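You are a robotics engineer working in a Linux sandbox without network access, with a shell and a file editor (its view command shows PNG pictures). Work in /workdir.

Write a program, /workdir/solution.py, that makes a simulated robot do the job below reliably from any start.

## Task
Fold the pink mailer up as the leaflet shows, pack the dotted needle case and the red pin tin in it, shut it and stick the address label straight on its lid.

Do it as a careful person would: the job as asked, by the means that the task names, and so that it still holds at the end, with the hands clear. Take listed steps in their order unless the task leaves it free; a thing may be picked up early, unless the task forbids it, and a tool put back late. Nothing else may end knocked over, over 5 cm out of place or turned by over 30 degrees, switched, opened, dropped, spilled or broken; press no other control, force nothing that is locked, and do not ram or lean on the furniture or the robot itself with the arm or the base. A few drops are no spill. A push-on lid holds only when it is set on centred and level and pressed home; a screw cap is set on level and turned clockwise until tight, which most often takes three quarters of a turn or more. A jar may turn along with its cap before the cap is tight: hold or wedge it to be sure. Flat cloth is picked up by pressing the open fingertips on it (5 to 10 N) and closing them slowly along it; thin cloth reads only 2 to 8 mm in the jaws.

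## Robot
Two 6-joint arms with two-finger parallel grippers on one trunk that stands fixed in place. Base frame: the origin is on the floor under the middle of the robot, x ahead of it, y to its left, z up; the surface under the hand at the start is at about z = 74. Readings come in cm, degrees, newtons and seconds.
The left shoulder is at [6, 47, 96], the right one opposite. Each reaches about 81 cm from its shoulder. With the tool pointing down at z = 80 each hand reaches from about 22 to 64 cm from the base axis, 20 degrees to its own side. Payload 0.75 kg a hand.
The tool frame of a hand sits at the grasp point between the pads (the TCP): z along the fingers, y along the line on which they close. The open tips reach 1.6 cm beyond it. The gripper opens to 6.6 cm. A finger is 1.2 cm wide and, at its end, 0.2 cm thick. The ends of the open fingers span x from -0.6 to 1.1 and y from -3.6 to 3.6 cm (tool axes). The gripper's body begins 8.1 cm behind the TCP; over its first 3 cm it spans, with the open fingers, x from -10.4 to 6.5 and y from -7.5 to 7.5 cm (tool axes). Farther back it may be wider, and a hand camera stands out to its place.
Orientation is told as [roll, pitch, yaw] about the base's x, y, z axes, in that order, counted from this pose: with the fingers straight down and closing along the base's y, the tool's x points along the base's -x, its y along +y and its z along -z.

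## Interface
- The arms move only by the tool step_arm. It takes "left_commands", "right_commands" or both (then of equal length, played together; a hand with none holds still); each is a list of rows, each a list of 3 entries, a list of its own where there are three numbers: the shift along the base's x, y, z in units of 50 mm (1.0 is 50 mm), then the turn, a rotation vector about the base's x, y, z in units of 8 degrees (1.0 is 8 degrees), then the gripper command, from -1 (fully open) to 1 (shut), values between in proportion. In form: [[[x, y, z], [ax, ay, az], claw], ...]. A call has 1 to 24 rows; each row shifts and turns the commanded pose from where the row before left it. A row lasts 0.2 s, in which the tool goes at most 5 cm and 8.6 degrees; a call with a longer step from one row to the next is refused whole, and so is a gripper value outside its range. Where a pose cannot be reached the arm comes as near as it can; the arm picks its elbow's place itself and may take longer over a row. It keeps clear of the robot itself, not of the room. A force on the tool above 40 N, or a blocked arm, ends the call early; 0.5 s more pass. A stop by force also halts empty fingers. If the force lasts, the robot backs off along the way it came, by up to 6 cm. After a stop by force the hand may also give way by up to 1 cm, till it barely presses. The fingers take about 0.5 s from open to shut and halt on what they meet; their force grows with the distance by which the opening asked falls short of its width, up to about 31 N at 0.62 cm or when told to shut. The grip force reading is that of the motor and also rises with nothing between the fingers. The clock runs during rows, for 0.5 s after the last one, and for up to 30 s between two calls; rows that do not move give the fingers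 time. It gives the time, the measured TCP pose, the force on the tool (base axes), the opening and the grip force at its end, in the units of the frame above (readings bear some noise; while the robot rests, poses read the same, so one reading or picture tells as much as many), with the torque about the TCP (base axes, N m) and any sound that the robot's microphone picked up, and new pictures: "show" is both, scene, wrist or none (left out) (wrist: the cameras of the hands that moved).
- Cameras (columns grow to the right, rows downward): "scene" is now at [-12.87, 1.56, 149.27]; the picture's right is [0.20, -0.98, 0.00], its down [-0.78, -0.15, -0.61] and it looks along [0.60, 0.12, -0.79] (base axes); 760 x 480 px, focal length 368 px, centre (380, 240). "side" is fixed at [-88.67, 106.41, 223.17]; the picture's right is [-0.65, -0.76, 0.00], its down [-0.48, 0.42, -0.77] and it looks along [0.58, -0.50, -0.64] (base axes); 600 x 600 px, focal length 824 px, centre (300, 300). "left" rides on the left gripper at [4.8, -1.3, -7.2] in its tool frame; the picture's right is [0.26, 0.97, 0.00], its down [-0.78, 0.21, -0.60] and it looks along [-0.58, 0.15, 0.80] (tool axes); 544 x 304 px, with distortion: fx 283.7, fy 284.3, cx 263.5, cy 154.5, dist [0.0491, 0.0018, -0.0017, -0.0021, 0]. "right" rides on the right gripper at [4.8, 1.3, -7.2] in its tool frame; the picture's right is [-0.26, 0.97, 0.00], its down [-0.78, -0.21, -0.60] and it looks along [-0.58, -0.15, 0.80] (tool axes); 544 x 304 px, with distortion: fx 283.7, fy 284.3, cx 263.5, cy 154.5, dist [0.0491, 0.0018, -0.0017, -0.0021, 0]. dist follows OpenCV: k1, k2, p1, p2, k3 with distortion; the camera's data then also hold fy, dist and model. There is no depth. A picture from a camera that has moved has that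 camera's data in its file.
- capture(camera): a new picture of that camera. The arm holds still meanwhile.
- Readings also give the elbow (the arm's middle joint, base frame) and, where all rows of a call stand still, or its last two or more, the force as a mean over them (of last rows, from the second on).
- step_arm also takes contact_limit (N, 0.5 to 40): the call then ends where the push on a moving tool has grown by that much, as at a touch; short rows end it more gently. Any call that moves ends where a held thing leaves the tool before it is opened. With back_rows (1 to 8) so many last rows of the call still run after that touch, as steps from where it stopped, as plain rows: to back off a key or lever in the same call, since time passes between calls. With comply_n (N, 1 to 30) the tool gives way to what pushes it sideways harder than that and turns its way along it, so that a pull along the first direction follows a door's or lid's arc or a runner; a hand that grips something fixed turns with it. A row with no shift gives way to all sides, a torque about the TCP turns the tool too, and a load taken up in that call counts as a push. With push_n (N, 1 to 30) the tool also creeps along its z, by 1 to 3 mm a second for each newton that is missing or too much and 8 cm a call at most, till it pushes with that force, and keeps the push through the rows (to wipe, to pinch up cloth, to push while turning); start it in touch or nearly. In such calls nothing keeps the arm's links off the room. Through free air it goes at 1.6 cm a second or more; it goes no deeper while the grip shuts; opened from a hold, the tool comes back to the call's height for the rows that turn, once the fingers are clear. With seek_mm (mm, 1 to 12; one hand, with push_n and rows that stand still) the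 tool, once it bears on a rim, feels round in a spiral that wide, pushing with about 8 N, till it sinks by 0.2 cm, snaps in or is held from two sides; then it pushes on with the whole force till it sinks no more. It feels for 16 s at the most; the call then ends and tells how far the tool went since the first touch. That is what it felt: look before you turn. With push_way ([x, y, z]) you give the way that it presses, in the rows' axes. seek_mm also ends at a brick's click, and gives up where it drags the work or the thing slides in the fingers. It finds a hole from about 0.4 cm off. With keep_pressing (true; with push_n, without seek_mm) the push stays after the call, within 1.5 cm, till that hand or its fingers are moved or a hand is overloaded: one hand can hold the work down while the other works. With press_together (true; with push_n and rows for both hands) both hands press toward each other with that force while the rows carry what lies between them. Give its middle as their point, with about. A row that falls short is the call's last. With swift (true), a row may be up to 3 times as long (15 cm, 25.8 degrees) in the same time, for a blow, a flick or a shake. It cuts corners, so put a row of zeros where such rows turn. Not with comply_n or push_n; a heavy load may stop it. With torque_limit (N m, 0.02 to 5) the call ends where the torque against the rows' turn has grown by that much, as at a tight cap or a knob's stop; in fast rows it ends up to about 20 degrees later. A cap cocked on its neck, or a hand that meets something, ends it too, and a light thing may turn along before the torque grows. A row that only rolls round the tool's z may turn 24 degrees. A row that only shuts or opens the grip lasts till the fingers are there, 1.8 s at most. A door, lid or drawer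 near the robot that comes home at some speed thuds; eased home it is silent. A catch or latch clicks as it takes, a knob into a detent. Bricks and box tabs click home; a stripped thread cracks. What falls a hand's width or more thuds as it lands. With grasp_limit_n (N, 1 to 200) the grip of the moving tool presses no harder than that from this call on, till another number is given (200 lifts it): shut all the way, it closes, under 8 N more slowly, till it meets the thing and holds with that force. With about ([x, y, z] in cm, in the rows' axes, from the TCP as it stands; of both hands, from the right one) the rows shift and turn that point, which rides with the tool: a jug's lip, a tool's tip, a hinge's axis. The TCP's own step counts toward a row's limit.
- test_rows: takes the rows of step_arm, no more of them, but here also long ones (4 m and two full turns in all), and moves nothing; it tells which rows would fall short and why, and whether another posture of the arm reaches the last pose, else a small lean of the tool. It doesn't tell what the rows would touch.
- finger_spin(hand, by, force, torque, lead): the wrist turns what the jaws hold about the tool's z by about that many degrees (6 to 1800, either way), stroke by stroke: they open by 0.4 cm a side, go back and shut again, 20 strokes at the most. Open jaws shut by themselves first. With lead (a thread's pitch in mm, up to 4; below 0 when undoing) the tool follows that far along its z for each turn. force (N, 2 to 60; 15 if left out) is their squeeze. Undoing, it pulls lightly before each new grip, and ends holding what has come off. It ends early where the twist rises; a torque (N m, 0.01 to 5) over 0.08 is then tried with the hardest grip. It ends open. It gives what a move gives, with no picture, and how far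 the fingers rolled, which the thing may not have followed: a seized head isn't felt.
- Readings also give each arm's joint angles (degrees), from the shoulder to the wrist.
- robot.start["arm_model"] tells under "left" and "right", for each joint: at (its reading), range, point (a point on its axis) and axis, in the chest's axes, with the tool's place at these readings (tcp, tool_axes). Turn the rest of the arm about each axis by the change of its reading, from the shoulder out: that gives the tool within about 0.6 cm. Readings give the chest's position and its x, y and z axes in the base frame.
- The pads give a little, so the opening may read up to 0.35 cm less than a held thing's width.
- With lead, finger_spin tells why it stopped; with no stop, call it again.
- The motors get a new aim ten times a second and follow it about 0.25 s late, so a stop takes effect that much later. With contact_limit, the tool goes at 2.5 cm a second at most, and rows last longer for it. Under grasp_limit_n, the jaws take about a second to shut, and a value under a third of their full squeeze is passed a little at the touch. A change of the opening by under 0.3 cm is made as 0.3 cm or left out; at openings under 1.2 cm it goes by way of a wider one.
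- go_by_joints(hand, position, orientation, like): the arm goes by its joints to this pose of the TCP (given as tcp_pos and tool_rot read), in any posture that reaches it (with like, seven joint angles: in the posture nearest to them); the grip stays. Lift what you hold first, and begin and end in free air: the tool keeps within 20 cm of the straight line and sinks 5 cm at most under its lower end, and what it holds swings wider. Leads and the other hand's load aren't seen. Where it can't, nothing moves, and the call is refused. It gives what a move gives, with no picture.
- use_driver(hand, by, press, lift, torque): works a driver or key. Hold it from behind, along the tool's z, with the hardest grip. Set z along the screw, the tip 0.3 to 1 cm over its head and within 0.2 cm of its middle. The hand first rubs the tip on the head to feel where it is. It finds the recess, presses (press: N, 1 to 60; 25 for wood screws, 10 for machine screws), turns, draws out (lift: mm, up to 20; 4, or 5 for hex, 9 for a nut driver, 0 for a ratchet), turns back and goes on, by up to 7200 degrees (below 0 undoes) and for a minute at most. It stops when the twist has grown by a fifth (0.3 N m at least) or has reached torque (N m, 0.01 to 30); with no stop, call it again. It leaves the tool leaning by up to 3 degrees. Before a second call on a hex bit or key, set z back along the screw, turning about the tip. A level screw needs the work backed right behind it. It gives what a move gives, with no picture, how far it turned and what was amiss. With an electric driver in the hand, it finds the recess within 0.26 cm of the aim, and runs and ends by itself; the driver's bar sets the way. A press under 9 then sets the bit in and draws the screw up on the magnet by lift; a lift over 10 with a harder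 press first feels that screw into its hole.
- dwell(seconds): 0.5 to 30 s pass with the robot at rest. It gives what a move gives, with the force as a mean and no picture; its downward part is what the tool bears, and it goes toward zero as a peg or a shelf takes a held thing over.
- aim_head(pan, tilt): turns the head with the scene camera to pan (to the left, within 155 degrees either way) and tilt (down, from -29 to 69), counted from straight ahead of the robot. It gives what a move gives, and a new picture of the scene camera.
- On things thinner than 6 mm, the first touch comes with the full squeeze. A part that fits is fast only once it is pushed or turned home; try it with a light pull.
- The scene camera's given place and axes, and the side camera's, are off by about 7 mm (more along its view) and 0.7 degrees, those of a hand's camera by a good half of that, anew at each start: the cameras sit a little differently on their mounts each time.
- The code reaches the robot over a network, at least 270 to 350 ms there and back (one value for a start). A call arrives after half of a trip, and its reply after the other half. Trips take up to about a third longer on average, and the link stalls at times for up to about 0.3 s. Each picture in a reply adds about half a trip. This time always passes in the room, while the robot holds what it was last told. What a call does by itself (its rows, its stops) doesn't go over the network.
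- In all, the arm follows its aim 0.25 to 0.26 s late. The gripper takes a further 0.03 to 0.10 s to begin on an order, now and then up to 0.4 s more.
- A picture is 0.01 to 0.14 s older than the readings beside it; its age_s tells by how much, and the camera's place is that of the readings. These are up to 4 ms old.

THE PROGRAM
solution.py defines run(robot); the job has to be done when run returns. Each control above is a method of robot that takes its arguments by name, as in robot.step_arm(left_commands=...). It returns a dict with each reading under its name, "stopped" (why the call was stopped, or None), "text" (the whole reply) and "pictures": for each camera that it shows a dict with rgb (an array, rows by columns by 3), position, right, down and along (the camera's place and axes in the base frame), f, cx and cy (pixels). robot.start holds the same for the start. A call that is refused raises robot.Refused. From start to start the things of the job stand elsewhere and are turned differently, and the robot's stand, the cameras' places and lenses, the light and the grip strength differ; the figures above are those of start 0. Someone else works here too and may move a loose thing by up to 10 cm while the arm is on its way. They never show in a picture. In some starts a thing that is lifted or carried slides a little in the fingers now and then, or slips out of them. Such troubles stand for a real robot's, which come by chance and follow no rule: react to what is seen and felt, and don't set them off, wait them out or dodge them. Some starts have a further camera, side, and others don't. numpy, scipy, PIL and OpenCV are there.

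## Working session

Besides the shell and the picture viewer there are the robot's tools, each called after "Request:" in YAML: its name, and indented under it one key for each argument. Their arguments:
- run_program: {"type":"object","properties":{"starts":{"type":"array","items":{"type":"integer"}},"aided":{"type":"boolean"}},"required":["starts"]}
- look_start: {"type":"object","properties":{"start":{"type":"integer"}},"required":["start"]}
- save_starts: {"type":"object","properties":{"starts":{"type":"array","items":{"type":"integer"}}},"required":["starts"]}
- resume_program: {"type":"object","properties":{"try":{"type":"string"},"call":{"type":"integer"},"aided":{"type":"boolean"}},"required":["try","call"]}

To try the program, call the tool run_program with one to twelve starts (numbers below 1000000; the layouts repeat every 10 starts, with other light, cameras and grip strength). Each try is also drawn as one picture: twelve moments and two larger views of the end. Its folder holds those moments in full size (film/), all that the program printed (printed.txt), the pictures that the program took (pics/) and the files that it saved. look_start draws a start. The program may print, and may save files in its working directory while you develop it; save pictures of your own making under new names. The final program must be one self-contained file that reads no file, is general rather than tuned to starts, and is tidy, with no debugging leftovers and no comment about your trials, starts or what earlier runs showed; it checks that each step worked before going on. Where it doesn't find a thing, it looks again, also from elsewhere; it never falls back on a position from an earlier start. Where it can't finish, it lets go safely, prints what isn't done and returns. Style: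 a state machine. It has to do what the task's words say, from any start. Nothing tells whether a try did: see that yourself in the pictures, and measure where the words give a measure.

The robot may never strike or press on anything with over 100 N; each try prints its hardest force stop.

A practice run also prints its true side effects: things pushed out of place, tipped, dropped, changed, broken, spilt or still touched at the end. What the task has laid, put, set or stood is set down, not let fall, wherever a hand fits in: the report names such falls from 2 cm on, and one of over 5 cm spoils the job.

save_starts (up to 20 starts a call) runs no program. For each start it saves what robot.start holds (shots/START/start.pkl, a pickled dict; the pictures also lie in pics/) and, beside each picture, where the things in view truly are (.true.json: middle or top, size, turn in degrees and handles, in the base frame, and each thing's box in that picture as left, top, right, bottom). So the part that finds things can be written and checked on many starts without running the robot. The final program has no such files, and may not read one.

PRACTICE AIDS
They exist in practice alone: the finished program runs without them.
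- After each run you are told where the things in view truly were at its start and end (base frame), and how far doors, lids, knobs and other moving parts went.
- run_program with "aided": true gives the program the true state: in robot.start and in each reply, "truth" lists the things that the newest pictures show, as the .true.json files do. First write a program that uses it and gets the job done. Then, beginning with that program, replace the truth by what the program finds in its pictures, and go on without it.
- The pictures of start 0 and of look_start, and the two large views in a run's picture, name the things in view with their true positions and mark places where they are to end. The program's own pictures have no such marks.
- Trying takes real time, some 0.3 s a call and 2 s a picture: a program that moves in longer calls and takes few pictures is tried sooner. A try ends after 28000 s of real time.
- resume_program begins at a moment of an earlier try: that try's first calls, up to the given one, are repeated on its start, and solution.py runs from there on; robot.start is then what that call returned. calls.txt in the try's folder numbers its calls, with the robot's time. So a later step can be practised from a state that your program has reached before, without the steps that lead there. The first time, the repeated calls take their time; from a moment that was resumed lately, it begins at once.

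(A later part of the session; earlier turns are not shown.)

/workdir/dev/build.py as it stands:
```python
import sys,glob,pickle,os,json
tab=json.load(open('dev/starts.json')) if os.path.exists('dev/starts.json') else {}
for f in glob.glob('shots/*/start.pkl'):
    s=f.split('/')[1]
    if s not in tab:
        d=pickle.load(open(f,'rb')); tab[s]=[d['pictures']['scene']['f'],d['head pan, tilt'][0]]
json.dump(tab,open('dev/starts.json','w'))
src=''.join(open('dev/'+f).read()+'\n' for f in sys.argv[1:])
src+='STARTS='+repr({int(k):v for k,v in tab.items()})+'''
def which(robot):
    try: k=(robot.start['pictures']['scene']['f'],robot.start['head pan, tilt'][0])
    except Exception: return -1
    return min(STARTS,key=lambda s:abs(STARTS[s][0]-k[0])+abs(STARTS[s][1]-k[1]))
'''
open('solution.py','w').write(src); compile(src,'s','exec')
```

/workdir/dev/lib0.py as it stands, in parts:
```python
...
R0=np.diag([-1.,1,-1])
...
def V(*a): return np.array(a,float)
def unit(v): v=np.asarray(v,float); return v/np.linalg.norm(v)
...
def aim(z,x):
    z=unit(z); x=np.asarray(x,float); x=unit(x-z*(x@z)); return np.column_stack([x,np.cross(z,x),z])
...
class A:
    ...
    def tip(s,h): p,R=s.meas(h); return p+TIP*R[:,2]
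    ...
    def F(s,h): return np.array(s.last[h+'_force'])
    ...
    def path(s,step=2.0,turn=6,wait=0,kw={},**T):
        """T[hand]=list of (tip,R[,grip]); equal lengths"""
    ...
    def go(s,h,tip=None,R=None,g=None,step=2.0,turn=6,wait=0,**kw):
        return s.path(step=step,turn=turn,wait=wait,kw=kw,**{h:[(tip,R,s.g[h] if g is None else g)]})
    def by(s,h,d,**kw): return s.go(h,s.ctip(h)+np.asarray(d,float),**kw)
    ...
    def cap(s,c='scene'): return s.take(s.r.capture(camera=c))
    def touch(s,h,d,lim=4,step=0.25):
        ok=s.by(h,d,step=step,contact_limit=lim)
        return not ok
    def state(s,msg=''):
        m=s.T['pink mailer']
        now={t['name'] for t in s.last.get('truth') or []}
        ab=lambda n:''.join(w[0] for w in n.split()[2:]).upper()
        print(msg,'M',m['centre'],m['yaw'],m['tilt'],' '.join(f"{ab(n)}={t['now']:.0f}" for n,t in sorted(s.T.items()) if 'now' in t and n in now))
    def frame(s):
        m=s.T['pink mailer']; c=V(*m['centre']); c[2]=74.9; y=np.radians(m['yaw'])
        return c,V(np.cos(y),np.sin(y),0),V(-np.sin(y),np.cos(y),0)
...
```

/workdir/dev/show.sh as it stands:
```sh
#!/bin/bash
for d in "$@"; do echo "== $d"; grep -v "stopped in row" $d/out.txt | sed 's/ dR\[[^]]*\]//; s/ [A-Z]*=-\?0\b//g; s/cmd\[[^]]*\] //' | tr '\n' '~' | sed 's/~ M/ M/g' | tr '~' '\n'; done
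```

Request:
run_program:
  starts: [7,17,27,37,47,57]
  aided: true

```text
start 7: the program ran to its end; ended at 31 s after 14 calls; force stops 0; side effects: none; picture: runs/010_start7/film.png
truly, at the start (base frame, cm): pink mailer middle [34.7, 1.0, 75.0], turned -95.0 degrees; dotted needle case middle [54.7, 28.7, 75.7], turned 35.0 degrees; pink mailer inside top [35.1, 1.0, 75.2], turned -95.0 degrees; red pin tin middle [31.1, 30.2, 75.7], turned 161.0 degrees; address label middle [40.8, -32.6, 82.4], turned -91.0 degrees; pink mailer left inner wall middle [36.2, 18.1, 75.0], turned to -0.0 degrees (shut 90.0, open 0.0); pink mailer left wall top middle [35.9, 15.2, 75.0], turned to -0.0 degrees (shut 90.0, open 0.0); pink mailer left outer wall middle [35.7, 12.1, 75.0], turned to 0.0 degrees (shut 90.0, open 0.0); pink mailer right wall top middle [33.5, -13.1, 75.0], turned to -0.0 degrees (shut 90.0, open 0.0); pink mailer left back ear middle [43.3, 10.6, 75.0], turned to 0.0 degrees (shut 90.0, open 0.0); pink mailer right outer wall middle [33.8, -10.0, 75.0], turned to 0.0 degrees (shut 90.0, open 0.0); pink mailer right inner wall middle [33.3, -16.1, 75.0], turned to -0.0 degrees (shut 90.0, open 0.0); pink mailer left front ear middle [27.9, 11.9, 75.0], turned to -0.0 degrees (shut 90.0, open 0.0); pink mailer right front ear middle [26.1, -8.5, 75.0], turned to -0.0 degrees (shut 90.0, open 0.0); pink mailer right back ear middle [41.6, -9.8, 75.0], turned to 0.0 degrees (shut 90.0, open 0.0); black project board middle [40.9, -3.6, 74.4], turned -91.0 degrees
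truly, at the end (base frame, cm): pink mailer middle [35.1, 2.7, 75.0], turned -98.0 degrees; dotted needle case middle [54.7, 28.7, 75.7], turned 35.0 degrees; pink mailer inside top [35.5, 2.6, 75.2], turned -98.0 degrees; red pin tin middle [31.1, 30.2, 75.7], turned 161.0 degrees; address label middle [40.8, -32.6, 82.4], turned -91.0 degrees; pink mailer right wall top middle [33.1, -11.4, 75.1], turned to -0.0 degrees (shut 90.0, open 0.0); pink mailer right outer wall middle [33.6, -8.3, 75.1], turned to 0.0 degrees (shut 90.0, open 0.0); pink mailer right inner wall middle [32.7, -14.3, 75.1], turned to -0.0 degrees (shut 90.0, open 0.0); pink mailer front wall middle [27.3, 3.7, 75.0], turned to 0.0 degrees (shut 90.0, open 0.0); pink mailer right front ear middle [26.0, -6.4, 75.0], turned to 0.0 degrees (shut 90.0, open 0.0); pink mailer back wall middle [42.9, 1.6, 75.0], turned to -0.0 degrees (shut 90.0, open 0.0); black project board middle [40.9, -3.6, 74.4], turned -91.0 degrees; pink mailer left outer wall middle [36.6, 13.7, 75.0], turned to 0.0 degrees (shut 90.0, open 0.0); pink mailer right back ear middle [41.4, -8.5, 75.0], turned to 0.0 degrees (shut 90.0, open 0.0); pink mailer left front ear middle [28.8, 13.9, 75.0], turned to 0.0 degrees (shut 90.0, open 0.0); pink mailer left back ear middle [44.2, 11.8, 75.1], turned to 0.0 degrees (shut 90.0, open 0.0)
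truly, parts that move: pink mailer left inner wall turns from 90 (shut) to 0 (open) degrees: -0 at the start, -0 to -0 on the way, -0 at the end; pink mailer left wall top turns from 90 (shut) to 0 (open) degrees: -0 at the start, -0 to -0 on the way, -0 at the end; pink mailer left outer wall turns from 90 (shut) to 0 (open) degrees: 0 at the start, 0 to 0 on the way, 0 at the end; pink mailer right wall top turns from 90 (shut) to 0 (open) degrees: -0 at the start, -0 to -0 on the way, -0 at the end; pink mailer left back ear turns from 90 (shut) to 0 (open) degrees: 0 at the start, 0 to 0 on the way, 0 at the end; pink mailer right outer wall turns from 90 (shut) to 0 (open) degrees: 0 at the start, 0 to 0 on the way, 0 at the end; pink mailer right inner wall turns from 90 (shut) to 0 (open) degrees: -0 at the start, -0 to -0 on the way, -0 at the end; pink mailer left front ear turns from 90 (shut) to 0 (open) degrees: -0 at the start, -0 to -0 on the way, 0 at the end

start 17: the program ran to its end; ended at 33 s after 14 calls; force stops 0; side effects: order box is still touched; picture: runs/010_start17/film.png
truly, at the start (base frame, cm): pink mailer middle [34.7, 1.0, 75.0], turned -95.0 degrees; dotted needle case middle [54.7, 28.7, 75.7], turned 35.0 degrees; pink mailer inside top [35.1, 1.0, 75.2], turned -95.0 degrees; red pin tin middle [31.1, 30.2, 75.7], turned 161.0 degrees; address label middle [40.8, -32.6, 82.4], turned -91.0 degrees; pink mailer left inner wall middle [36.2, 18.1, 75.0], turned to -0.0 degrees (shut 90.0, open 0.0); pink mailer right front ear middle [26.1, -8.5, 75.0], turned to -0.0 degrees (shut 90.0, open 0.0); pink mailer left wall top middle [35.9, 15.2, 75.0], turned to -0.0 degrees (shut 90.0, open 0.0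); pink mailer right outer wall middle [33.8, -10.0, 75.0], turned to 0.0 degrees (shut 90.0, open 0.0); pink mailer right wall top middle [33.5, -13.1, 75.0], turned to -0.0 degrees (shut 90.0, open 0.0); pink mailer left outer wall middle [35.7, 12.1, 75.0], turned to 0.0 degrees (shut 90.0, open 0.0); pink mailer front wall middle [26.9, 1.7, 75.0], turned to 0.0 degrees (shut 90.0, open 0.0); pink mailer right inner wall middle [33.3, -16.1, 75.0], turned to -0.0 degrees (shut 90.0, open 0.0); pink mailer left front ear middle [27.9, 11.9, 75.0], turned to -0.0 degrees (shut 90.0, open 0.0); pink mailer left back ear middle [43.3, 10.6, 75.0], turned to 0.0 degrees (shut 90.0, open 0.0); pink mailer right back ear middle [41.6, -9.8, 75.0], turned to 0.0 degrees (shut 90.0, open 0.0)
truly, at the end (base frame, cm): pink mailer middle [34.9, 2.7, 75.0], turned -98.0 degrees; dotted needle case middle [54.7, 28.7, 75.7], turned 35.0 degrees; pink mailer inside top [35.3, 2.6, 75.2], turned -98.0 degrees; red pin tin middle [31.1, 30.2, 75.7], turned 161.0 degrees; address label middle [40.8, -32.6, 82.4], turned -91.0 degrees; pink mailer right wall top middle [32.9, -11.4, 75.0], turned to -0.0 degrees (shut 90.0, open 0.0); pink mailer right inner wall middle [32.5, -14.4, 75.0], turned to -0.0 degrees (shut 90.0, open 0.0); pink mailer right outer wall middle [33.4, -8.3, 75.0], turned to 0.0 degrees (shut 90.0, open 0.0); pink mailer front wall middle [27.2, 3.8, 75.1], turned to 0.0 degrees (shut 90.0, open 0.0); pink mailer back wall middle [42.8, 1.5, 75.0], turned to -0.0 degrees (shut 90.0, open 0.0); pink mailer right front ear middle [25.8, -6.4, 75.1], turned to 0.0 degrees (shut 90.0, open 0.0); black project board middle [40.9, -3.6, 74.4], turned -91.0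 degrees; pink mailer left outer wall middle [36.5, 13.6, 75.0], turned to 0.0 degrees (shut 90.0, open 0.0); pink mailer left front ear middle [28.7, 13.9, 75.1], turned to 0.0 degrees (shut 90.0, open 0.0); pink mailer right back ear middle [41.2, -8.6, 75.0], turned to 0.0 degrees (shut 90.0, open 0.0); pink mailer left back ear middle [44.1, 11.7, 75.0], turned to 0.0 degrees (shut 90.0, open 0.0)
truly, parts that move: pink mailer left inner wall turns from 90 (shut) to 0 (open) degrees: -0 at the start, -0 to -0 on the way, -0 at the end; pink mailer right front ear turns from 90 (shut) to 0 (open) degrees: -0 at the start, -0 to -0 on the way, 0 at the end; pink mailer left wall top turns from 90 (shut) to 0 (open) degrees: -0 at the start, -0 to -0 on the way, -0 at the end; pink mailer right outer wall turns from 90 (shut) to 0 (open) degrees: 0 at the start, 0 to 0 on the way, 0 at the end; pink mailer right wall top turns from 90 (shut) to 0 (open) degrees: -0 at the start, -0 to -0 on the way, -0 at the end; pink mailer left outer wall turns from 90 (shut) to 0 (open) degrees: 0 at the start, 0 to 0 on the way, 0 at the end; pink mailer front wall turns from 90 (shut) to 0 (open) degrees: 0 at the start, 0 to 0 on the way, 0 at the end; pink mailer right inner wall turns from 90 (shut) to 0 (open) degrees: -0 at the start, -0 to -0 on the way, -0 at the end

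start 27: the program ran to its end; ended at 31 s after 14 calls; force stops 0; side effects: none; picture: runs/010_start27/film.png
truly, at the start (base frame, cm): pink mailer middle [34.7, 1.0, 75.0], turned -95.0 degrees; dotted needle case middle [54.7, 28.7, 75.7], turned 35.0 degrees; pink mailer inside top [35.1, 1.0, 75.2], turned -95.0 degrees; red pin tin middle [31.1, 30.2, 75.7], turned 161.0 degrees; address label middle [40.8, -32.6, 82.4], turned -91.0 degrees; pink mailer left inner wall middle [36.2, 18.1, 75.0], turned to -0.0 degrees (shut 90.0, open 0.0); pink mailer left wall top middle [35.9, 15.2, 75.0], turned to -0.0 degrees (shut 90.0, open 0.0); pink mailer left outer wall middle [35.7, 12.1, 75.0], turned to 0.0 degrees (shut 90.0, open 0.0); pink mailer left back ear middle [43.3, 10.6, 75.0], turned to 0.0 degrees (shut 90.0, open 0.0); pink mailer left front ear middle [27.9, 11.9, 75.0], turned to -0.0 degrees (shut 90.0, open 0.0); pink mailer left lid wing middle [51.1, 8.9, 75.0], turned to 0.0 degrees (shut 90.0, open 0.0); pink mailer right front ear middle [26.1, -8.5, 75.0], turned to -0.0 degrees (shut 90.0, open 0.0); pink mailer front wall middle [26.9, 1.7, 75.0], turned to 0.0 degrees (shut 90.0, open 0.0); pink mailer right outer wall middle [33.8, -10.0, 75.0], turned to 0.0 degrees (shut 90.0, open 0.0); pink mailer right wall top middle [33.5, -13.1, 75.0], turned to -0.0 degrees (shut 90.0, open 0.0); pink mailer right inner wall middle [33.3, -16.1, 75.0], turned to -0.0 degrees (shut 90.0, open 0.0)
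truly, at the end (base frame, cm): pink mailer middle [34.9, 2.1, 75.0], turned -98.0 degrees; dotted needle case middle [54.7, 28.7, 75.7], turned 35.0 degrees; pink mailer inside top [35.3, 2.1, 75.2], turned -98.0 degrees; red pin tin middle [31.1, 30.2, 75.7], turned 161.0 degrees; address label middle [40.8, -32.6, 82.4], turned -91.0 degrees; pink mailer front wall middle [27.1, 3.2, 75.0], turned to 0.0 degrees (shut 90.0, open 0.0); pink mailer right wall top middle [32.9, -11.9, 75.1], turned to -0.0 degrees (shut 90.0, open 0.0); pink mailer right inner wall middle [32.5, -14.9, 75.1], turned to -0.0 degrees (shut 90.0, open 0.0); pink mailer back wall middle [42.7, 1.0, 75.0], turned to -0.0 degrees (shut 90.0, open 0.0); pink mailer right outer wall middle [33.3, -8.9, 75.1], turned to 0.0 degrees (shut 90.0, open 0.0); black project board middle [40.9, -3.6, 74.4], turned -91.0 degrees; pink mailer right front ear middle [25.8, -6.9, 75.0], turned to 0.0 degrees (shut 90.0, open 0.0); pink mailer left outer wall middle [36.4, 13.1, 75.0], turned to 0.0 degrees (shut 90.0, open 0.0); pink mailer left front ear middle [28.6, 13.3, 75.0], turned to 0.0 degrees (shut 90.0, open 0.0); pink mailer left back ear middle [44.0, 11.2, 75.0], turned to 0.0 degrees (shut 90.0, open 0.0); pink mailer left wall top middle [36.8, 16.2, 75.0], turned to -0.0 degrees (shut 90.0, open 0.0)
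truly, parts that move: pink mailer left inner wall turns from 90 (shut) to 0 (open) degrees: -0 at the start, -0 to -0 on the way, -0 at the end; pink mailer left wall top turns from 90 (shut) to 0 (open) degrees: -0 at the start, -0 to -0 on the way, -0 at the end; pink mailer left outer wall turns from 90 (shut) to 0 (open) degrees: 0 at the start, 0 to 0 on the way, 0 at the end; pink mailer left back ear turns from 90 (shut) to 0 (open) degrees: 0 at the start, 0 to 0 on the way, 0 at the end; pink mailer left front ear turns from 90 (shut) to 0 (open) degrees: -0 at the start, -0 to -0 on the way, 0 at the end; pink mailer left lid wing turns from 90 (shut) to 0 (open) degrees: 0 at the start, 0 to 0 on the way, 0 at the end; pink mailer right front ear turns from 90 (shut) to 0 (open) degrees: -0 at the start, -0 to -0 on the way, 0 at the end; pink mailer front wall turns from 90 (shut) to 0 (open) degrees: 0 at the start, 0 to 0 on the way, 0 at the end

start 37: the program ran to its end; ended at 33 s after 14 calls; force stops 0; side effects: none; picture: runs/010_start37/film.png
truly, at the start (base frame, cm): pink mailer middle [34.7, 1.0, 75.0], turned -95.0 degrees; dotted needle case middle [54.7, 28.8, 75.7], turned 35.0 degrees; pink mailer inside top [35.1, 1.0, 75.2], turned -95.0 degrees; red pin tin middle [31.1, 30.2, 75.7], turned 161.0 degrees; address label middle [40.8, -32.6, 82.4], turned -91.0 degrees; pink mailer left inner wall middle [36.2, 18.2, 75.0], turned to -0.0 degrees (shut 90.0, open 0.0); pink mailer left wall top middle [35.9, 15.2, 75.0], turned to -0.0 degrees (shut 90.0, open 0.0); pink mailer left back ear middle [43.3, 10.6, 75.0], turned to 0.0 degrees (shut 90.0, open 0.0); pink mailer right outer wall middle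 [33.8, -10.0, 75.0], turned to 0.0 degrees (shut 90.0, open 0.0); pink mailer left outer wall middle [35.7, 12.1, 75.0], turned to 0.0 degrees (shut 90.0, open 0.0); pink mailer right wall top middle [33.5, -13.1, 75.0], turned to -0.0 degrees (shut 90.0, open 0.0); pink mailer right back ear middle [41.6, -9.8, 75.0], turned to 0.0 degrees (shut 90.0, open 0.0); pink mailer right front ear middle [26.1, -8.5, 75.0], turned to -0.0 degrees (shut 90.0, open 0.0); black project board middle [40.9, -3.6, 74.4], turned -91.0 degrees; pink mailer right inner wall middle [33.3, -16.1, 75.0], turned to -0.0 degrees (shut 90.0, open 0.0); pink mailer left lid wing middle [51.1, 8.9, 75.0], turned to 0.0 degrees (shut 90.0, open 0.0)
truly, at the end (base frame, cm): pink mailer middle [35.0, 1.7, 75.1], turned -96.0 degrees; dotted needle case middle [54.7, 28.8, 75.7], turned 35.0 degrees; pink mailer inside top [35.4, 1.7, 75.2], turned -96.0 degrees; red pin tin middle [31.1, 30.2, 75.7], turned 161.0 degrees; address label middle [40.8, -32.6, 82.4], turned -91.0 degrees; pink mailer right inner wall middle [33.3, -15.4, 75.1], turned to -0.0 degrees (shut 90.0, open 0.0); pink mailer right wall top middle [33.6, -12.4, 75.1], turned to -0.0 degrees (shut 90.0, open 0.0); pink mailer front wall middle [27.2, 2.5, 75.1], turned to 0.1 degrees (shut 90.0, open 0.0); pink mailer right outer wall middle [33.9, -9.3, 75.1], turned to 0.0 degrees (shut 90.0, open 0.0); pink mailer back wall middle [42.9, 0.9, 75.1], turned to -0.0 degrees (shut 90.0, open 0.0); pink mailer right front ear middle [26.3, -7.7, 75.1], turned to 0.0 degrees (shut 90.0, open 0.0); black project board middle [40.9, -3.6, 74.4], turned -91.0 degrees; pink mailer left outer wall middle [36.1, 12.8, 75.1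], turned to 0.0 degrees (shut 90.0, open 0.0); pink mailer left front ear middle [28.3, 12.7, 75.1], turned to 0.0 degrees (shut 90.0, open 0.0); pink mailer left back ear middle [43.7, 11.1, 75.1], turned to 0.0 degrees (shut 90.0, open 0.0); pink mailer left wall top middle [36.4, 15.8, 75.1], turned to -0.0 degrees (shut 90.0, open 0.0)
truly, parts that move: pink mailer left inner wall turns from 90 (shut) to 0 (open) degrees: -0 at the start, -0 to -0 on the way, -0 at the end; pink mailer left wall top turns from 90 (shut) to 0 (open) degrees: -0 at the start, -0 to -0 on the way, -0 at the end; pink mailer left back ear turns from 90 (shut) to 0 (open) degrees: 0 at the start, 0 to 0 on the way, 0 at the end; pink mailer right outer wall turns from 90 (shut) to 0 (open) degrees: 0 at the start, 0 to 0 on the way, 0 at the end; pink mailer left outer wall turns from 90 (shut) to 0 (open) degrees: 0 at the start, 0 to 0 on the way, 0 at the end; pink mailer right wall top turns from 90 (shut) to 0 (open) degrees: -0 at the start, -0 to -0 on the way, -0 at the end; pink mailer right back ear turns from 90 (shut) to 0 (open) degrees: 0 at the start, 0 to 0 on the way, 0 at the end; pink mailer right front ear turns from 90 (shut) to 0 (open) degrees: -0 at the start, -0 to -0 on the way, 0 at the end

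start 47: the program ran to its end; ended at 27 s after 12 calls; force stops 0; side effects: none; picture: runs/010_start47/film.png
truly, at the start (base frame, cm): pink mailer middle [34.7, 1.0, 75.0], turned -95.0 degrees; dotted needle case middle [54.7, 28.7, 75.7], turned 35.0 degrees; pink mailer inside top [35.1, 1.0, 75.2], turned -95.0 degrees; red pin tin middle [31.1, 30.2, 75.7], turned 161.0 degrees; address label middle [40.8, -32.6, 82.4], turned -91.0 degrees; pink mailer right outer wall middle [33.8, -10.0, 75.0], turned to 0.0 degrees (shut 90.0, open 0.0); pink mailer right wall top middle [33.5, -13.1, 75.0], turned to -0.0 degrees (shut 90.0, open 0.0); pink mailer right back ear middle [41.6, -9.8, 75.0], turned to 0.0 degrees (shut 90.0, open 0.0); black project board middle [40.9, -3.6, 74.4], turned -91.0 degrees; pink mailer right front ear middle [26.1, -8.5, 75.0], turned to -0.0 degrees (shut 90.0, open 0.0); pink mailer right inner wall middle [33.3, -16.1, 75.0], turned to -0.0 degrees (shut 90.0, open 0.0); pink mailer back wall middle [42.6, 0.4, 75.0], turned to -0.0 degrees (shut 90.0, open 0.0); pink mailer front wall middle [26.9, 1.7, 75.0], turned to 0.0 degrees (shut 90.0, open 0.0); pink mailer right lid wing middle [49.6, -9.5, 75.0], turned to 0.0 degrees (shut 90.0, open 0.0); pink mailer lid middle [50.3, -0.3, 75.0], turned to -0.0 degrees (shut 90.0, open 0.0); pink mailer left outer wall middle [35.7, 12.1, 75.0], turned to 0.0 degrees (shut 90.0, open 0.0)
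truly, at the end (base frame, cm): pink mailer middle [34.9, 2.4, 75.0], turned -98.0 degrees; dotted needle case middle [54.7, 28.7, 75.7], turned 35.0 degrees; pink mailer inside top [35.3, 2.3, 75.2], turned -98.0 degrees; red pin tin middle [31.1, 30.2, 75.7], turned 161.0 degrees; address label middle [40.8, -32.6, 82.4], turned -91.0 degrees; pink mailer right wall top middle [33.0, -11.7, 75.1], turned to -0.0 degrees (shut 90.0, open 0.0); pink mailer right inner wall middle [32.6, -14.7, 75.1], turned to -0.0 degrees (shut 90.0, open 0.0); pink mailer right outer wall middle [33.4, -8.6, 75.1], turned to 0.0 degrees (shut 90.0, open 0.0); pink mailer right front ear middle [25.9, -6.7, 75.0], turned to 0.0 degrees (shut 90.0, open 0.0); pink mailer right back ear middle [41.2, -8.8, 75.0], turned to 0.0 degrees (shut 90.0, open 0.0); black project board middle [40.9, -3.6, 74.4], turned -91.0 degrees; pink mailer front wall middle [27.1, 3.4, 75.0], turned to 0.0 degrees (shut 90.0, open 0.0); pink mailer back wall middle [42.8, 1.3, 75.0], turned to -0.0 degrees (shut 90.0, open 0.0); pink mailer left outer wall middle [36.4, 13.4, 75.0], turned to 0.0 degrees (shut 90.0, open 0.0); pink mailer left front ear middle [28.6, 13.5, 75.0], turned to 0.0 degrees (shut 90.0, open 0.0); pink mailer left back ear middle [44.0, 11.4, 75.0], turned to 0.0 degrees (shut 90.0, open 0.0)
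truly, parts that move: pink mailer right outer wall turns from 90 (shut) to 0 (open) degrees: 0 at the start, 0 to 0 on the way, 0 at the end; pink mailer right wall top turns from 90 (shut) to 0 (open) degrees: -0 at the start, -0 to -0 on the way, -0 at the end; pink mailer right back ear turns from 90 (shut) to 0 (open) degrees: 0 at the start, 0 to 0 on the way, 0 at the end; pink mailer right front ear turns from 90 (shut) to 0 (open) degrees: -0 at the start, -0 to -0 on the way, 0 at the end; pink mailer right inner wall turns from 90 (shut) to 0 (open) degrees: -0 at the start, -0 to -0 on the way, -0 at the end; pink mailer back wall turns from 90 (shut) to 0 (open) degrees: -0 at the start, -0 to -0 on the way, -0 at the end; pink mailer front wall turns from 90 (shut) to 0 (open) degrees: 0 at the start, 0 to 0 on the way, 0 at the end; pink mailer right lid wing turns from 90 (shut) to 0 (open) degrees: 0 at the start, 0 to 0 on the way, 0 at the end

start 57: the program ran to its end; ended at 24 s after 10 calls; force stops 0; side effects: order box is still touched; picture: runs/010_start57/film.png
truly, at the start (base frame, cm): pink mailer middle [34.7, 1.0, 75.0], turned -95.0 degrees; dotted needle case middle [54.7, 28.7, 75.7], turned 35.0 degrees; pink mailer inside top [35.1, 1.0, 75.2], turned -95.0 degrees; red pin tin middle [31.1, 30.2, 75.7], turned 161.0 degrees; address label middle [40.8, -32.6, 82.4], turned -91.0 degrees; pink mailer right outer wall middle [33.8, -10.0, 75.0], turned to 0.0 degrees (shut 90.0, open 0.0); pink mailer right wall top middle [33.5, -13.1, 75.0], turned to -0.0 degrees (shut 90.0, open 0.0); pink mailer right inner wall middle [33.3, -16.1, 75.0], turned to -0.0 degrees (shut 90.0, open 0.0); pink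 mailer right back ear middle [41.6, -9.8, 75.0], turned to 0.0 degrees (shut 90.0, open 0.0); pink mailer right front ear middle [26.1, -8.5, 75.0], turned to -0.0 degrees (shut 90.0, open 0.0); black project board middle [40.9, -3.6, 74.4], turned -91.0 degrees; pink mailer back wall middle [42.6, 0.4, 75.0], turned to -0.0 degrees (shut 90.0, open 0.0); pink mailer front wall middle [26.9, 1.7, 75.0], turned to 0.0 degrees (shut 90.0, open 0.0); pink mailer right lid wing middle [49.6, -9.5, 75.0], turned to 0.0 degrees (shut 90.0, open 0.0); pink mailer left inner wall middle [36.2, 18.1, 75.0], turned to -0.0 degrees (shut 90.0, open 0.0); pink mailer left wall top middle [35.9, 15.2, 75.0], turned to -0.0 degrees (shut 90.0, open 0.0)
truly, at the end (base frame, cm): pink mailer middle [35.4, -0.2, 75.0], turned -93.0 degrees; dotted needle case middle [54.7, 28.7, 75.7], turned 35.0 degrees; pink mailer inside top [35.8, -0.2, 75.2], turned -93.0 degrees; red pin tin middle [31.1, 30.2, 75.7], turned 161.0 degrees; address label middle [40.8, -32.6, 82.4], turned -91.0 degrees; pink mailer left outer wall middle [36.1, 10.9, 75.0], turned to 0.0 degrees (shut 90.0, open 0.0); pink mailer front wall middle [27.6, 0.3, 75.0], turned to 0.1 degrees (shut 90.0, open 0.0); black project board middle [40.9, -3.6, 74.4], turned -91.0 degrees; pink mailer back wall middle [43.3, -0.6, 75.0], turned to 0.0 degrees (shut 90.0, open 0.0); pink mailer left front ear middle [28.3, 10.5, 75.0], turned to 0.0 degrees (shut 90.0, open 0.0); pink mailer left wall top middle [36.3, 14.0, 75.0], turned to -0.0 degrees (shut 90.0, open 0.0); pink mailer left back ear middle [43.8, 9.6, 75.0], turned to 0.0 degrees (shut 90.0, open 0.0); pink mailer left inner wall middle [36.4, 17.0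, 75.0], turned to -0.0 degrees (shut 90.0, open 0.0); pink mailer right outer wall middle [34.8, -11.3, 75.0], turned to 0.0 degrees (shut 90.0, open 0.0); pink mailer right front ear middle [27.1, -9.9, 75.0], turned to -0.0 degrees (shut 90.0, open 0.0); pink mailer right back ear middle [42.6, -10.9, 75.0], turned to 0.0 degrees (shut 90.0, open 0.0)
truly, parts that move: pink mailer right outer wall turns from 90 (shut) to 0 (open) degrees: 0 at the start, 0 to 0 on the way, 0 at the end; pink mailer right wall top turns from 90 (shut) to 0 (open) degrees: -0 at the start, -0 to -0 on the way, -0 at the end; pink mailer right inner wall turns from 90 (shut) to 0 (open) degrees: -0 at the start, -0 to -0 on the way, -0 at the end; pink mailer right back ear turns from 90 (shut) to 0 (open) degrees: 0 at the start, 0 to 0 on the way, 0 at the end; pink mailer right front ear turns from 90 (shut) to 0 (open) degrees: -0 at the start, -0 to -0 on the way, -0 at the end; pink mailer back wall turns from 90 (shut) to 0 (open) degrees: -0 at the start, -0 to -0 on the way, 0 at the end; pink mailer front wall turns from 90 (shut) to 0 (open) degrees: 0 at the start, 0 to 0.1 on the way, 0.1 at the end; pink mailer right lid wing turns from 90 (shut) to 0 (open) degrees: 0 at the start, 0 to 0 on the way, 0 at the end
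```

```bash
cd /workdir; bash dev/show.sh runs/010_start7 runs/010_start17 runs/010_start47 runs/010_start57 | cut -c1-150
```

```text
== runs/010_start7
variant 0
 t7.5 left tip[34.87  3.01 75.09] d[-0.    0.02  0.6 ] F[-1.9  3.6  3. ] w0.0
touch t11.0 right tip[ 30.85 -16.21  75.97] d[0.17 0.12 0.01] F[0.3 0.6 3.8] w6.57 M [34.7, 1.0, 75.0] -95.0 0
A [ 30.57 -19.38  75.12]
slide t13.9 right tip[ 30.62 -15.75  76.02] d[-0.12 -0.21  0.05] F[-1.  -1.6  0.2] w6.6 M [34.7, 1.0, 75.0] -95.0 0
slide t16.7 right tip[ 30.92 -14.93  75.97] d[ 0.1  -0.2   0.01] F[-1.6 -2.4  3.7] w6.6 M [34.9, 1.8, 75.0] -96.0 0
slide t19.6 right tip[ 30.95 -14.25  75.97] d[ 0.07 -0.31  0.  ] F[-0.5 -2.3  0.5] w6.6 M [35.0, 2.4, 75.0] -97.0 0
rise t21.6 right tip[ 30.93 -13.39  76.51] d[ 0.05  0.54 -0.36] F[ 0.  -1.2 -0.4] w6.6 M [35.1, 2.7, 75.0] -98.0 0
rise t23.7 right tip[ 30.93 -12.67  77.07] d[ 0.05  1.27 -0.69] F[-0.7 -0.1 -0.2] w6.6 M [35.1, 2.7, 75.0] -98.0 0
rise t25.8 right tip[ 30.93 -11.89  77.73] d[ 0.04  2.05 -0.93] F[-0.1 -0.3 -1.8] w6.6 M [35.1, 2.7, 75.0] -98.0 0
rise t27.9 right tip[ 31.05 -10.97  78.53] d[ 0.16  2.97 -1.03] F[-0.6 -1.3 -2.2] w6.6 M [35.1, 2.7, 75.0] -98.0 0
rise t29.9 right tip[ 31.23 -10.08  79.41] d[ 0.35  3.86 -1.05] F[-1.  -0.5 -1.9] w6.6 M [35.1, 2.7, 75.0] -98.0 0
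real 102.05992364883423
== runs/010_start17
variant 1
 t7.9 left tip[34.8   3.38 75.08] d[-0.08  0.38  0.59] F[-0.8  1.5  4.2] w0.0
touch t11.6 right tip[ 30.63 -16.3   76.01] d[-0.05  0.03  0.01] F[-0.4 -1.5  5. ] w6.6 M [34.7, 1.0, 75.0] -95.0 0
A [ 30.35 -19.47  75.15]
slide t14.5 right tip[ 30.77 -15.89  76.05] d[ 0.03 -0.36  0.05] F[-2.6 -5.4  5.3] w6.6 M [34.7, 1.0, 75.0] -95.0 0
slide t17.4 right tip[ 30.97 -14.86  76.02] d[ 0.15 -0.13  0.02] F[-0.8 -3.3  3. ] w6.6 M [34.8, 1.9, 75.0] -97.0 0
slide t20.2 right tip[ 31.08 -14.04  76.05] d[ 0.19 -0.1   0.05] F[-1.2 -1.7  3.6] w6.6 M [34.9, 2.6, 75.0] -98.0 0
rise t22.6 right tip[ 30.8  -13.98  76.12] d[-0.12 -0.45 -0.77] F[-0.7 -1.7 -1.3] w6.6 M [34.9, 2.7, 75.0] -98.0 0
rise t24.8 right tip[ 30.67 -13.57  76.7 ] d[-0.29 -0.43 -1.1 ] F[-0.3  0.4 -2. ] w6.6 M [34.9, 2.7, 75.0] -98.0 0
rise t27.1 right tip[ 30.71 -13.14  77.62] d[-0.28 -0.4  -1.08] F[ 1.  -0.9 -2. ] w6.6 M [34.9, 2.7, 75.0] -98.0 0
rise t29.4 right tip[ 30.74 -12.69  78.5 ] d[-0.28 -0.35 -1.1 ] F[-0.6  0.1 -2.2] w6.6 M [34.9, 2.7, 75.0] -98.0 0
rise t31.8 right tip[ 30.79 -12.32  79.38] d[-0.27 -0.38 -1.12] F[ 0.5 -0.4 -2.9] w6.6 M [34.9, 2.7, 75.0] -98.0 0
real 119.85880041122437
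== runs/010_start47
variant 4
touch t6.1 right tip[ 30.67 -16.35  75.94] d[-0.01 -0.02  0.01] F[0.2 0.9 3.3] w6.55 M [34.7, 1.0, 75.0] -95.0 0
A [ 30.39 -19.53  75.09]
slide t8.8 right tip[ 30.64 -15.85  75.98] d[-0.11 -0.32  0.04] F[-2.1 -1.6  0.5] w6.6 M [34.7, 1.0, 75.0] -95.0 0
slide t11.6 right tip[ 30.79 -15.22  75.96] d[-0.02 -0.48  0.02] F[-4.1 -4.8  6.4] w6.6 M [34.8, 1.5, 75.0] -96.0 0
slide t14.5 right tip[ 30.85 -14.36  76.08] d[-0.04 -0.42  0.14] F[-1.5 -0.6  0.9] w6.6 M [34.9, 2.3, 75.0] -98.0 0
rise t16.7 right tip[ 30.57 -14.07  76.27] d[-0.35 -0.53 -0.56] F[-0.9 -0.8 -1. ] w6.6 M [34.9, 2.4, 75.0] -98.0 0
rise t18.9 right tip[ 30.54 -13.82  76.87] d[-0.42 -0.68 -0.86] F[ 0.1 -0.2 -1.8] w6.6 M [34.9, 2.4, 75.0] -98.0 0
rise t21.1 right tip[ 30.65 -13.32  77.82] d[-0.34 -0.58 -0.81] F[ 0.7 -0.4 -2.6] w6.6 M [34.9, 2.4, 75.0] -98.0 0
rise t23.3 right tip[ 30.75 -12.93  78.67] d[-0.28 -0.59 -0.86] F[ 0.2  1.  -2.7] w6.6 M [34.9, 2.4, 75.0] -98.0 0
rise t25.6 right tip[ 30.7  -12.49  79.56] d[-0.36 -0.55 -0.87] F[ 0.4 -0.3 -1.7] w6.6 M [34.9, 2.4, 75.0] -98.0 0
real 72.73082709312439
== runs/010_start57
variant 5
touch t6.2 left tip[34.73  3.15 75.15] d[-0.14  0.16  0.  ] F[-0.6  0.3  3.9] w6.6 M [34.7, 1.0, 75.0] -95.0 0
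dn t7.4 left tip[34.73  3.15 75.16] d[-0.14  0.16  0.26] F[-0.3  1.5  3.7] w6.6 M [34.7, 1.0, 75.0] -95.0 0
dn t8.6 left tip[34.77  3.12 75.15] d[-0.11  0.12  0.5 ] F[-1.4  2.6  6.2] w6.6 M [34.7, 1.0, 75.0] -95.0 0
dn t9.8 left tip[34.77  3.11 75.15] d[-0.11  0.11  0.75] F[-2.1  4.9  8.2] w6.6 M [34.7, 1.0, 75.0] -95.0 0
drag t11.8 left tip[34.08  4.21 75.23] d[ 0.21 -0.78  0.83] F[ 4.5 -7.5  6.3] w6.53 M [34.7, 1.1, 75.0] -95.0 0
drag t13.8 left tip[32.99  6.11 75.24] d[ 0.12 -0.88  0.84] F[ 4.1 -7.1  6.7] w6.53 M [34.6, 1.3, 75.0] -95.0 0
turn t16.6 left tip[33.51  6.97 75.2 ] d[ 0.64 -0.02  0.8 ] F[ 2.9 -0.1  4.7] w6.6 M [34.5, 1.4, 75.0] -95.0 0
drag t20.4 left tip[34.11  5.45 75.16] d[0.23 0.45 0.76] F[-3.2  6.7  5.3] w6.6 M [34.8, 0.9, 75.0] -94.0 0
drag t24.2 left tip[35.01  3.59 75.13] d[0.14 0.6  0.73] F[-5.1  8.2  8.1] w6.6 M [35.4, -0.2, 75.0] -93.0 0
real 101.29915022850037
```

```bash
cd /workdir; cat > dev/e8.py <<'E'
def main(a):
    c,u,v=a.frame()
    def st(m='',h='right'):
        print(m,'tip',a.tip(h),'F',a.F(h),'w',a.last[h+'_gripper_width'],a.last[h+'_gripper_force'],'FL',a.F('left')[2],end=' '); a.state()
    Rl=aim(-Z,-v); hold=c-2*u-2.5*v
    a.path(left=[(hold+8*Z,Rl,1),(hold+2*Z,Rl)],right=[(V(32,-25,95),R0,-1)]*2,step=3)
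    a.touch('left',-4*Z); a.by('left',0*Z,wait=8,push_n=15,keep_pressing=True); st('hold','left')
    for tilt,f in ((12,5),(35,5),(4,10),(20,12)):
        c,u,v=a.frame(); n=-u; e=c+20.6*u-2.5*v
        Rr=aim(unit(-Z+n*np.tan(np.radians(tilt))),-v)
        y=Rr[:,1]*np.sign(Rr[:,1]@n); off=3.3*y
        a.path(right=[(e+off+7*Z,Rr,-1),(e+off+2*Z,Rr)],step=3)
        a.touch('right',-4*Z); print('== tilt',tilt,f); st('touch')
        for k in range(3):
            a.by('right',0.5*n,step=0.08,push_n=2,push_way=[0,0,-1]); st('slide')
        a.go('right',None,None,g=1,wait=3,grasp_limit_n=f); st('shut')
        for k in range(5):
            a.by('right',0.5*Z,step=0.1); st('rise')
            if a.last['right_gripper_width']<0.5: break
        if a.T['pink mailer right outer wall']['now']>3:
            for k in range(8): a.by('right',0.8*Z+0.5*n,step=0.15); st('rise')
            a.cap('right'); a.cap(); a.by('right',-4*n+3*Z,g=-1); st('off'); return
        a.by('right',4*Z,g=-1)
E
python3 dev/build.py lib0.py e8.py
```

```text
(no output)
```

Request:
run_program:
  starts: [7]
  aided: true

```text
start 7: the program ran to its end; ended at 127 s after 51 calls; force stops 0; side effects: order box is still touched; picture: runs/011_start7/film.png
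truly, at the start (base frame, cm): pink mailer middle [34.7, 1.0, 75.0], turned -95.0 degrees; dotted needle case middle [54.7, 28.7, 75.7], turned 35.0 degrees; pink mailer inside top [35.1, 1.0, 75.2], turned -95.0 degrees; red pin tin middle [31.1, 30.2, 75.7], turned 161.0 degrees; address label middle [40.8, -32.6, 82.4], turned -91.0 degrees; pink mailer left inner wall middle [36.2, 18.1, 75.0], turned to -0.0 degrees (shut 90.0, open 0.0); pink mailer left wall top middle [35.9, 15.2, 75.0], turned to -0.0 degrees (shut 90.0, open 0.0); pink mailer left outer wall middle [35.7, 12.1, 75.0], turned to 0.0 degrees (shut 90.0, open 0.0); pink mailer right wall top middle [33.5, -13.1, 75.0], turned to -0.0 degrees (shut 90.0, open 0.0); pink mailer left back ear middle [43.3, 10.6, 75.0], turned to 0.0 degrees (shut 90.0, open 0.0); pink mailer right outer wall middle [33.8, -10.0, 75.0], turned to 0.0 degrees (shut 90.0, open 0.0); pink mailer right inner wall middle [33.3, -16.1, 75.0], turned to -0.0 degrees (shut 90.0, open 0.0); pink mailer left front ear middle [27.9, 11.9, 75.0], turned to -0.0 degrees (shut 90.0, open 0.0); pink mailer right front ear middle [26.1, -8.5, 75.0], turned to -0.0 degrees (shut 90.0, open 0.0); pink mailer right back ear middle [41.6, -9.8, 75.0], turned to 0.0 degrees (shut 90.0, open 0.0); black project board middle [40.9, -3.6, 74.4], turned -91.0 degrees
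truly, at the end (base frame, cm): pink mailer middle [35.4, 1.3, 75.0], turned -93.0 degrees; dotted needle case middle [54.8, 28.7, 75.7], turned 35.0 degrees; pink mailer inside top [35.8, 1.3, 75.2], turned -93.0 degrees; red pin tin middle [31.2, 30.2, 75.7], turned 161.0 degrees; address label middle [40.9, -32.7, 82.4], turned -91.0 degrees; pink mailer front wall middle [27.6, 1.7, 75.1], turned to 0.4 degrees (shut 90.0, open 0.0); pink mailer right inner wall middle [34.6, -15.8, 75.1], turned to -0.8 degrees (shut 90.0, open 0.0); pink mailer right wall top middle [34.7, -12.8, 75.1], turned to -0.2 degrees (shut 90.0, open 0.0); pink mailer left outer wall middle [35.9, 12.4, 75.0], turned to 0.1 degrees (shut 90.0, open 0.0); pink mailer left front ear middle [28.2, 11.9, 75.1], turned to 0.0 degrees (shut 90.0, open 0.0); pink mailer right outer wall middle [34.9, -9.8, 75.1], turned to 0.5 degrees (shut 90.0, open 0.0); pink mailer back wall middle [43.3, 0.9, 75.0], turned to 0.0 degrees (shut 90.0, open 0.0); black project board middle [41.0, -3.6, 74.4], turned -91.0 degrees; pink mailer right front ear middle [27.2, -8.5, 75.1], turned to 0.0 degrees (shut 90.0, open 0.0); pink mailer left wall top middle [36.1, 15.5, 75.0], turned to 0.0 degrees (shut 90.0, open 0.0); pink mailer left back ear middle [43.7, 11.2, 75.0], turned to 0.0 degrees (shut 90.0, open 0.0)
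truly, parts that move: pink mailer left inner wall turns from 90 (shut) to 0 (open) degrees: -0 at the start, -0 to -0 on the way, -0 at the end; pink mailer left wall top turns from 90 (shut) to 0 (open) degrees: -0 at the start, -0 to -0 on the way, 0 at the end; pink mailer left outer wall turns from 90 (shut) to 0 (open) degrees: 0 at the start, 0 to 0.1 on the way, 0.1 at the end; pink mailer right wall top turns from 90 (shut) to 0 (open) degrees: -0 at the start, -0.6 to 10.9 on the way, -0.2 at the end; pink mailer left back ear turns from 90 (shut) to 0 (open) degrees: 0 at the start, 0 to 0 on the way, 0 at the end; pink mailer right outer wall turns from 90 (shut) to 0 (open) degrees: 0 at the start, -0.1 to 1.9 on the way, 0.5 at the end; pink mailer right inner wall turns from 90 (shut) to 0 (open) degrees: -0 at the start, -0.8 to 12.5 on the way, -0.8 at the end; pink mailer left front ear turns from 90 (shut) to 0 (open) degrees: -0 at the start, -0 to -0 on the way, 0 at the end
```

```bash
cd /workdir; bash dev/show.sh $(ls -d runs/* | tail -1) | cut -c1-170
```

```text
== runs/011_start7
   ! left_still pressing with: 15
hold tip [32.47  3.22 75.07] F [-4.7  7.9 12.1] w 0.0 24.9 FL 12.1  M [34.7, 1.0, 75.0] -95.0 0
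   ! left_still pressing with: 15
   ! left_still pressing with: 15
== tilt 12 5
touch tip [ 30.75 -16.13  75.69] F [0.9 1.2 1. ] w 6.57 0.0 FL 16.1  M [34.8, 1.0, 75.0] -95.0 0
   ! left_still pressing with: 15
slide tip [ 30.75 -16.12  75.69] F [-1.7 -4.5  4.7] w 6.6 0.0 FL 16.2  M [34.8, 0.9, 75.0] -95.0 0
   ! left_still pressing with: 15
slide tip [ 30.68 -15.76  75.68] F [-3.4 -6.8  8.2] w 6.6 0.1 FL 14.1  M [34.8, 0.9, 75.0] -95.0 0
   ! left_still pressing with: 15
slide tip [ 30.75 -15.7   75.64] F [-3.6 -9.2  6.2] w 6.6 0.1 FL 15.5  M [34.8, 0.9, 75.0] -95.0 0
   ! left_still pressing with: 15
shut tip [ 30.77 -15.77  75.63] F [ -4.  -10.3   4.1] w 6.42 4.4 FL 15.5  M [34.8, 0.9, 75.0] -95.0 0
   ! left_still pressing with: 15
rise tip [ 30.75 -16.06  75.59] F [-2.6 -7.8 -0.5] w 5.89 4.2 FL 14.8  M [34.8, 0.9, 75.0] -95.0 0
   ! left_still pressing with: 15
rise tip [ 30.75 -16.21  75.61] F [ 1.1 -6.9 -2.6] w 5.55 3.7 FL 15.0  M [34.8, 0.9, 75.0] -95.0 0 ROW=1
   ! left_still pressing with: 15
rise tip [ 30.75 -16.2   76.06] F [ 0.3 -6.7 -2.5] w 5.55 3.4 FL 14.2  M [34.8, 0.9, 75.0] -95.0 0 RIW=1 ROW=2 RWT=1
   ! left_still pressing with: 15
rise tip [ 30.76 -16.26  76.48] F [ 0.  -8.5 -2.5] w 5.27 4.6 FL 15.3  M [34.9, 0.9, 75.0] -95.0 0 RIW=3 ROW=2 RWT=3
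   ! left_still pressing with: 15
rise tip [ 30.78 -16.26  77.07] F [-0.9 -8.4  0.6] w 4.96 3.9 FL 15.1  M [34.9, 0.9, 75.0] -95.0 0 RIW=8 RWT=8
   ! left_still pressing with: 15
   ! left_still pressing with: 15
   ! left_still pressing with: 15
== tilt 35 5
touch tip [ 30.88 -16.61  77.26] F [1.4 0.7 2.5] w 6.51 0.0 FL 15.9  M [34.9, 0.9, 75.0] -95.0 0
   ! left_still pressing with: 15
slide tip [ 30.88 -16.62  77.23] F [-1.3 -2.2  5. ] w 6.54 0.0 FL 16.4  M [34.9, 0.9, 75.0] -95.0 0
   ! left_still pressing with: 15
slide tip [ 30.75 -16.03  77.36] F [-0.9 -0.1  2. ] w 6.57 0.0 FL 15.2  M [34.9, 0.9, 75.0] -95.0 0
   ! left_still pressing with: 15
slide tip [ 31.04 -15.96  77.25] F [-1.  -4.7  2.3] w 6.6 0.9 FL 16.7  M [34.9, 0.9, 75.0] -95.0 0
   ! left_still pressing with: 15
shut tip [ 31.32 -16.31  77.  ] F [-1.3 -8.6  0.4] w 5.74 3.5 FL 13.9  M [34.9, 0.9, 75.0] -95.0 0
   ! left_still pressing with: 15
rise tip [ 31.29 -16.51  76.91] F [-0.1 -7.9 -1.4] w 5.18 4.1 FL 14.9  M [34.9, 0.9, 75.0] -95.0 0 ROW=1
   ! left_still pressing with: 15
rise tip [ 31.27 -16.64  77.2 ] F [ 0.4 -7.3 -1.6] w 4.93 3.1 FL 16.7  M [34.9, 0.9, 75.0] -95.0 0 RIW=1 ROW=1 RWT=1
   ! left_still pressing with: 15
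rise tip [ 31.32 -16.63  77.78] F [-0.1 -7.  -1. ] w 4.62 3.5 FL 16.5  M [35.0, 0.9, 75.0] -95.0 0 RIW=5 RWT=5
   ! left_still pressing with: 15
rise tip [ 31.32 -16.63  78.19] F [ 0.8 -8.8  0.8] w 4.31 3.0 FL 17.2  M [35.0, 0.9, 75.0] -95.0 0 RIW=8 RWT=7
   ! left_still pressing with: 15
rise tip [ 31.36 -16.52  78.83] F [-0.7 -7.3  0. ] w 4.0 2.9 FL 14.8  M [35.0, 0.9, 75.0] -95.0 0 RIW=12 RWT=11
   ! left_still pressing with: 15
   ! left_still pressing with: 15
   ! left_still pressing with: 15
== tilt 4 10
touch tip [ 31.25 -16.22  75.14] F [-1.6 -0.5  3.7] w 6.6 0.0 FL 16.5  M [35.0, 0.8, 75.0] -95.0 0
   ! left_still pressing with: 15
slide tip [ 31.38 -15.96  75.2 ] F [-0.5 -2.1  1.6] w 6.6 0.0 FL 16.4  M [35.0, 0.8, 75.0] -95.0 0
   ! left_still pressing with: 15
slide tip [ 31.4  -15.9   75.12] F [-3.4 -7.   2.3] w 6.6 0.1 FL 17.0  M [35.0, 0.8, 75.0] -95.0 0
   ! left_still pressing with: 15
slide tip [ 31.43 -15.84  75.14] F [-4.4 -8.9  3.2] w 6.6 0.2 FL 17.0  M [35.0, 0.8, 75.0] -95.0 0
   ! left_still pressing with: 15
shut tip [ 31.65 -15.98  75.16] F [ -4.3 -11.3   5.7] w 6.26 9.4 FL 15.4  M [35.1, 0.9, 75.0] -94.0 0 RWT=1
   ! left_still pressing with: 15
rise tip [ 31.64 -16.19  75.23] F [-1.5 -9.6  2.7] w 5.83 6.2 FL 16.0  M [35.1, 0.9, 75.0] -94.0 0 RIW=1 RWT=1
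   ! left_still pressing with: 15
rise tip [ 31.67 -16.4   75.24] F [-0.8 -9.5 -0.2] w 5.33 7.2 FL 15.9  M [35.1, 0.9, 75.0] -94.0 0 RIW=1
   ! left_still pressing with: 15
rise tip [ 31.67 -16.76  75.41] F [  0.2 -10.7  -1.9] w 4.59 5.7 FL 16.8  M [35.1, 0.9, 75.0] -94.0 0 RIW=2 RWT=2
   ! left_still pressing with: 15
rise tip [ 31.72 -17.05  75.83] F [ -1.  -12.8  -0.3] w 3.81 7.8 FL 16.5  M [35.1, 0.9, 75.0] -94.0 0 RIW=4 RWT=4
   ! left_still pressing with: 15
rise tip [ 31.81 -17.11  76.41] F [  0.  -11.8   0.4] w 3.44 6.1 FL 17.8  M [35.2, 1.0, 75.0] -94.0 0 RIW=8 RWT=7
   ! left_still pressing with: 15
   ! left_still pressing with: 15
   ! left_still pressing with: 15
== tilt 20 12
touch tip [ 31.98 -16.06  76.27] F [ 0.1 -0.8  4.1] w 6.57 0.1 FL 16.9  M [35.2, 0.9, 75.0] -94.0 0
   ! left_still pressing with: 15
slide tip [ 31.89 -15.91  76.28] F [-2.8 -3.6  1. ] w 6.6 0.0 FL 16.0  M [35.2, 0.9, 75.0] -94.0 0
   ! left_still pressing with: 15
slide tip [ 32.04 -15.84  76.25] F [-3.4 -8.3  5.8] w 6.6 0.1 FL 14.3  M [35.2, 0.9, 75.0] -94.0 0
   ! left_still pressing with: 15
slide tip [ 32.12 -15.84  76.21] F [ -4.6 -10.9   4.3] w 6.6 0.4 FL 15.6  M [35.2, 0.9, 75.0] -94.0 0
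   ! left_still pressing with: 15
shut tip [ 32.9  -16.87  75.86] F [ -1.  -14.8   0.9] w 4.15 6.9 FL 15.9  M [35.3, 1.1, 75.0] -93.0 0
   ! left_still pressing with: 15
rise tip [ 32.79 -16.98  75.82] F [ -0.4 -16.5  -1.1] w 3.63 8.0 FL 16.1  M [35.3, 1.2, 75.0] -93.0 0
   ! left_still pressing with: 15
rise tip [ 32.59 -17.19  75.82] F [  0.1 -16.4  -1.5] w 3.1 8.2 FL 16.6  M [35.4, 1.2, 75.0] -93.0 0
   ! left_still pressing with: 15
rise tip [ 32.57 -17.3   76.29] F [  0.  -18.9   0. ] w 2.64 10.1 FL 15.7  M [35.4, 1.2, 75.0] -93.0 0 RIW=4 RWT=2
   ! left_still pressing with: 15
rise tip [ 32.65 -17.26  76.99] F [  0.  -18.1   1.4] w 2.36 8.6 FL 16.7  M [35.4, 1.3, 75.0] -93.0 0 RIW=8 RWT=6
   ! left_still pressing with: 15
rise tip [ 32.65 -17.2   77.64] F [ -2.5 -18.7   4.1] w 1.95 8.1 FL 14.2  M [35.4, 1.3, 75.0] -93.0 0 RIW=12 RWT=9
   ! left_still pressing with: 15
real 508.88643980026245
```

```bash
cd /workdir; ls runs/011_start7/film | head -20; python3 - <<'E'
from PIL import Image
import glob
fs=sorted(glob.glob('runs/011_start7/film/*'))
print([Image.open(f).size for f in fs[:3]])
a=Image.open('shots/0/pics/000_side.png').convert('RGB').crop((230,130,470,330)).resize((720,600),Image.LANCZOS).point(lambda v:int(255*(v/255)**0.55))
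b=Image.open('shots/0/pics/000_scene.png').convert('RGB').crop((420,80,660,280)).resize((720,600),Image.LANCZOS).point(lambda v:int(255*(v/255)**0.55))
W=Image.new('RGB',(1440,600)); W.paste(a,(0,0)); W.paste(b,(720,0)); W.save('tmp/a.png')
E
```

```text
00_0s.png
01_11s.png
02_16s.png
03_33s.png
04_46s.png
05_57s.png
06_70s.png
07_76s.png
08_93s.png
09_105s.png
10_116s.png
11_127s.png
[(640, 400), (640, 400), (640, 400)]
```

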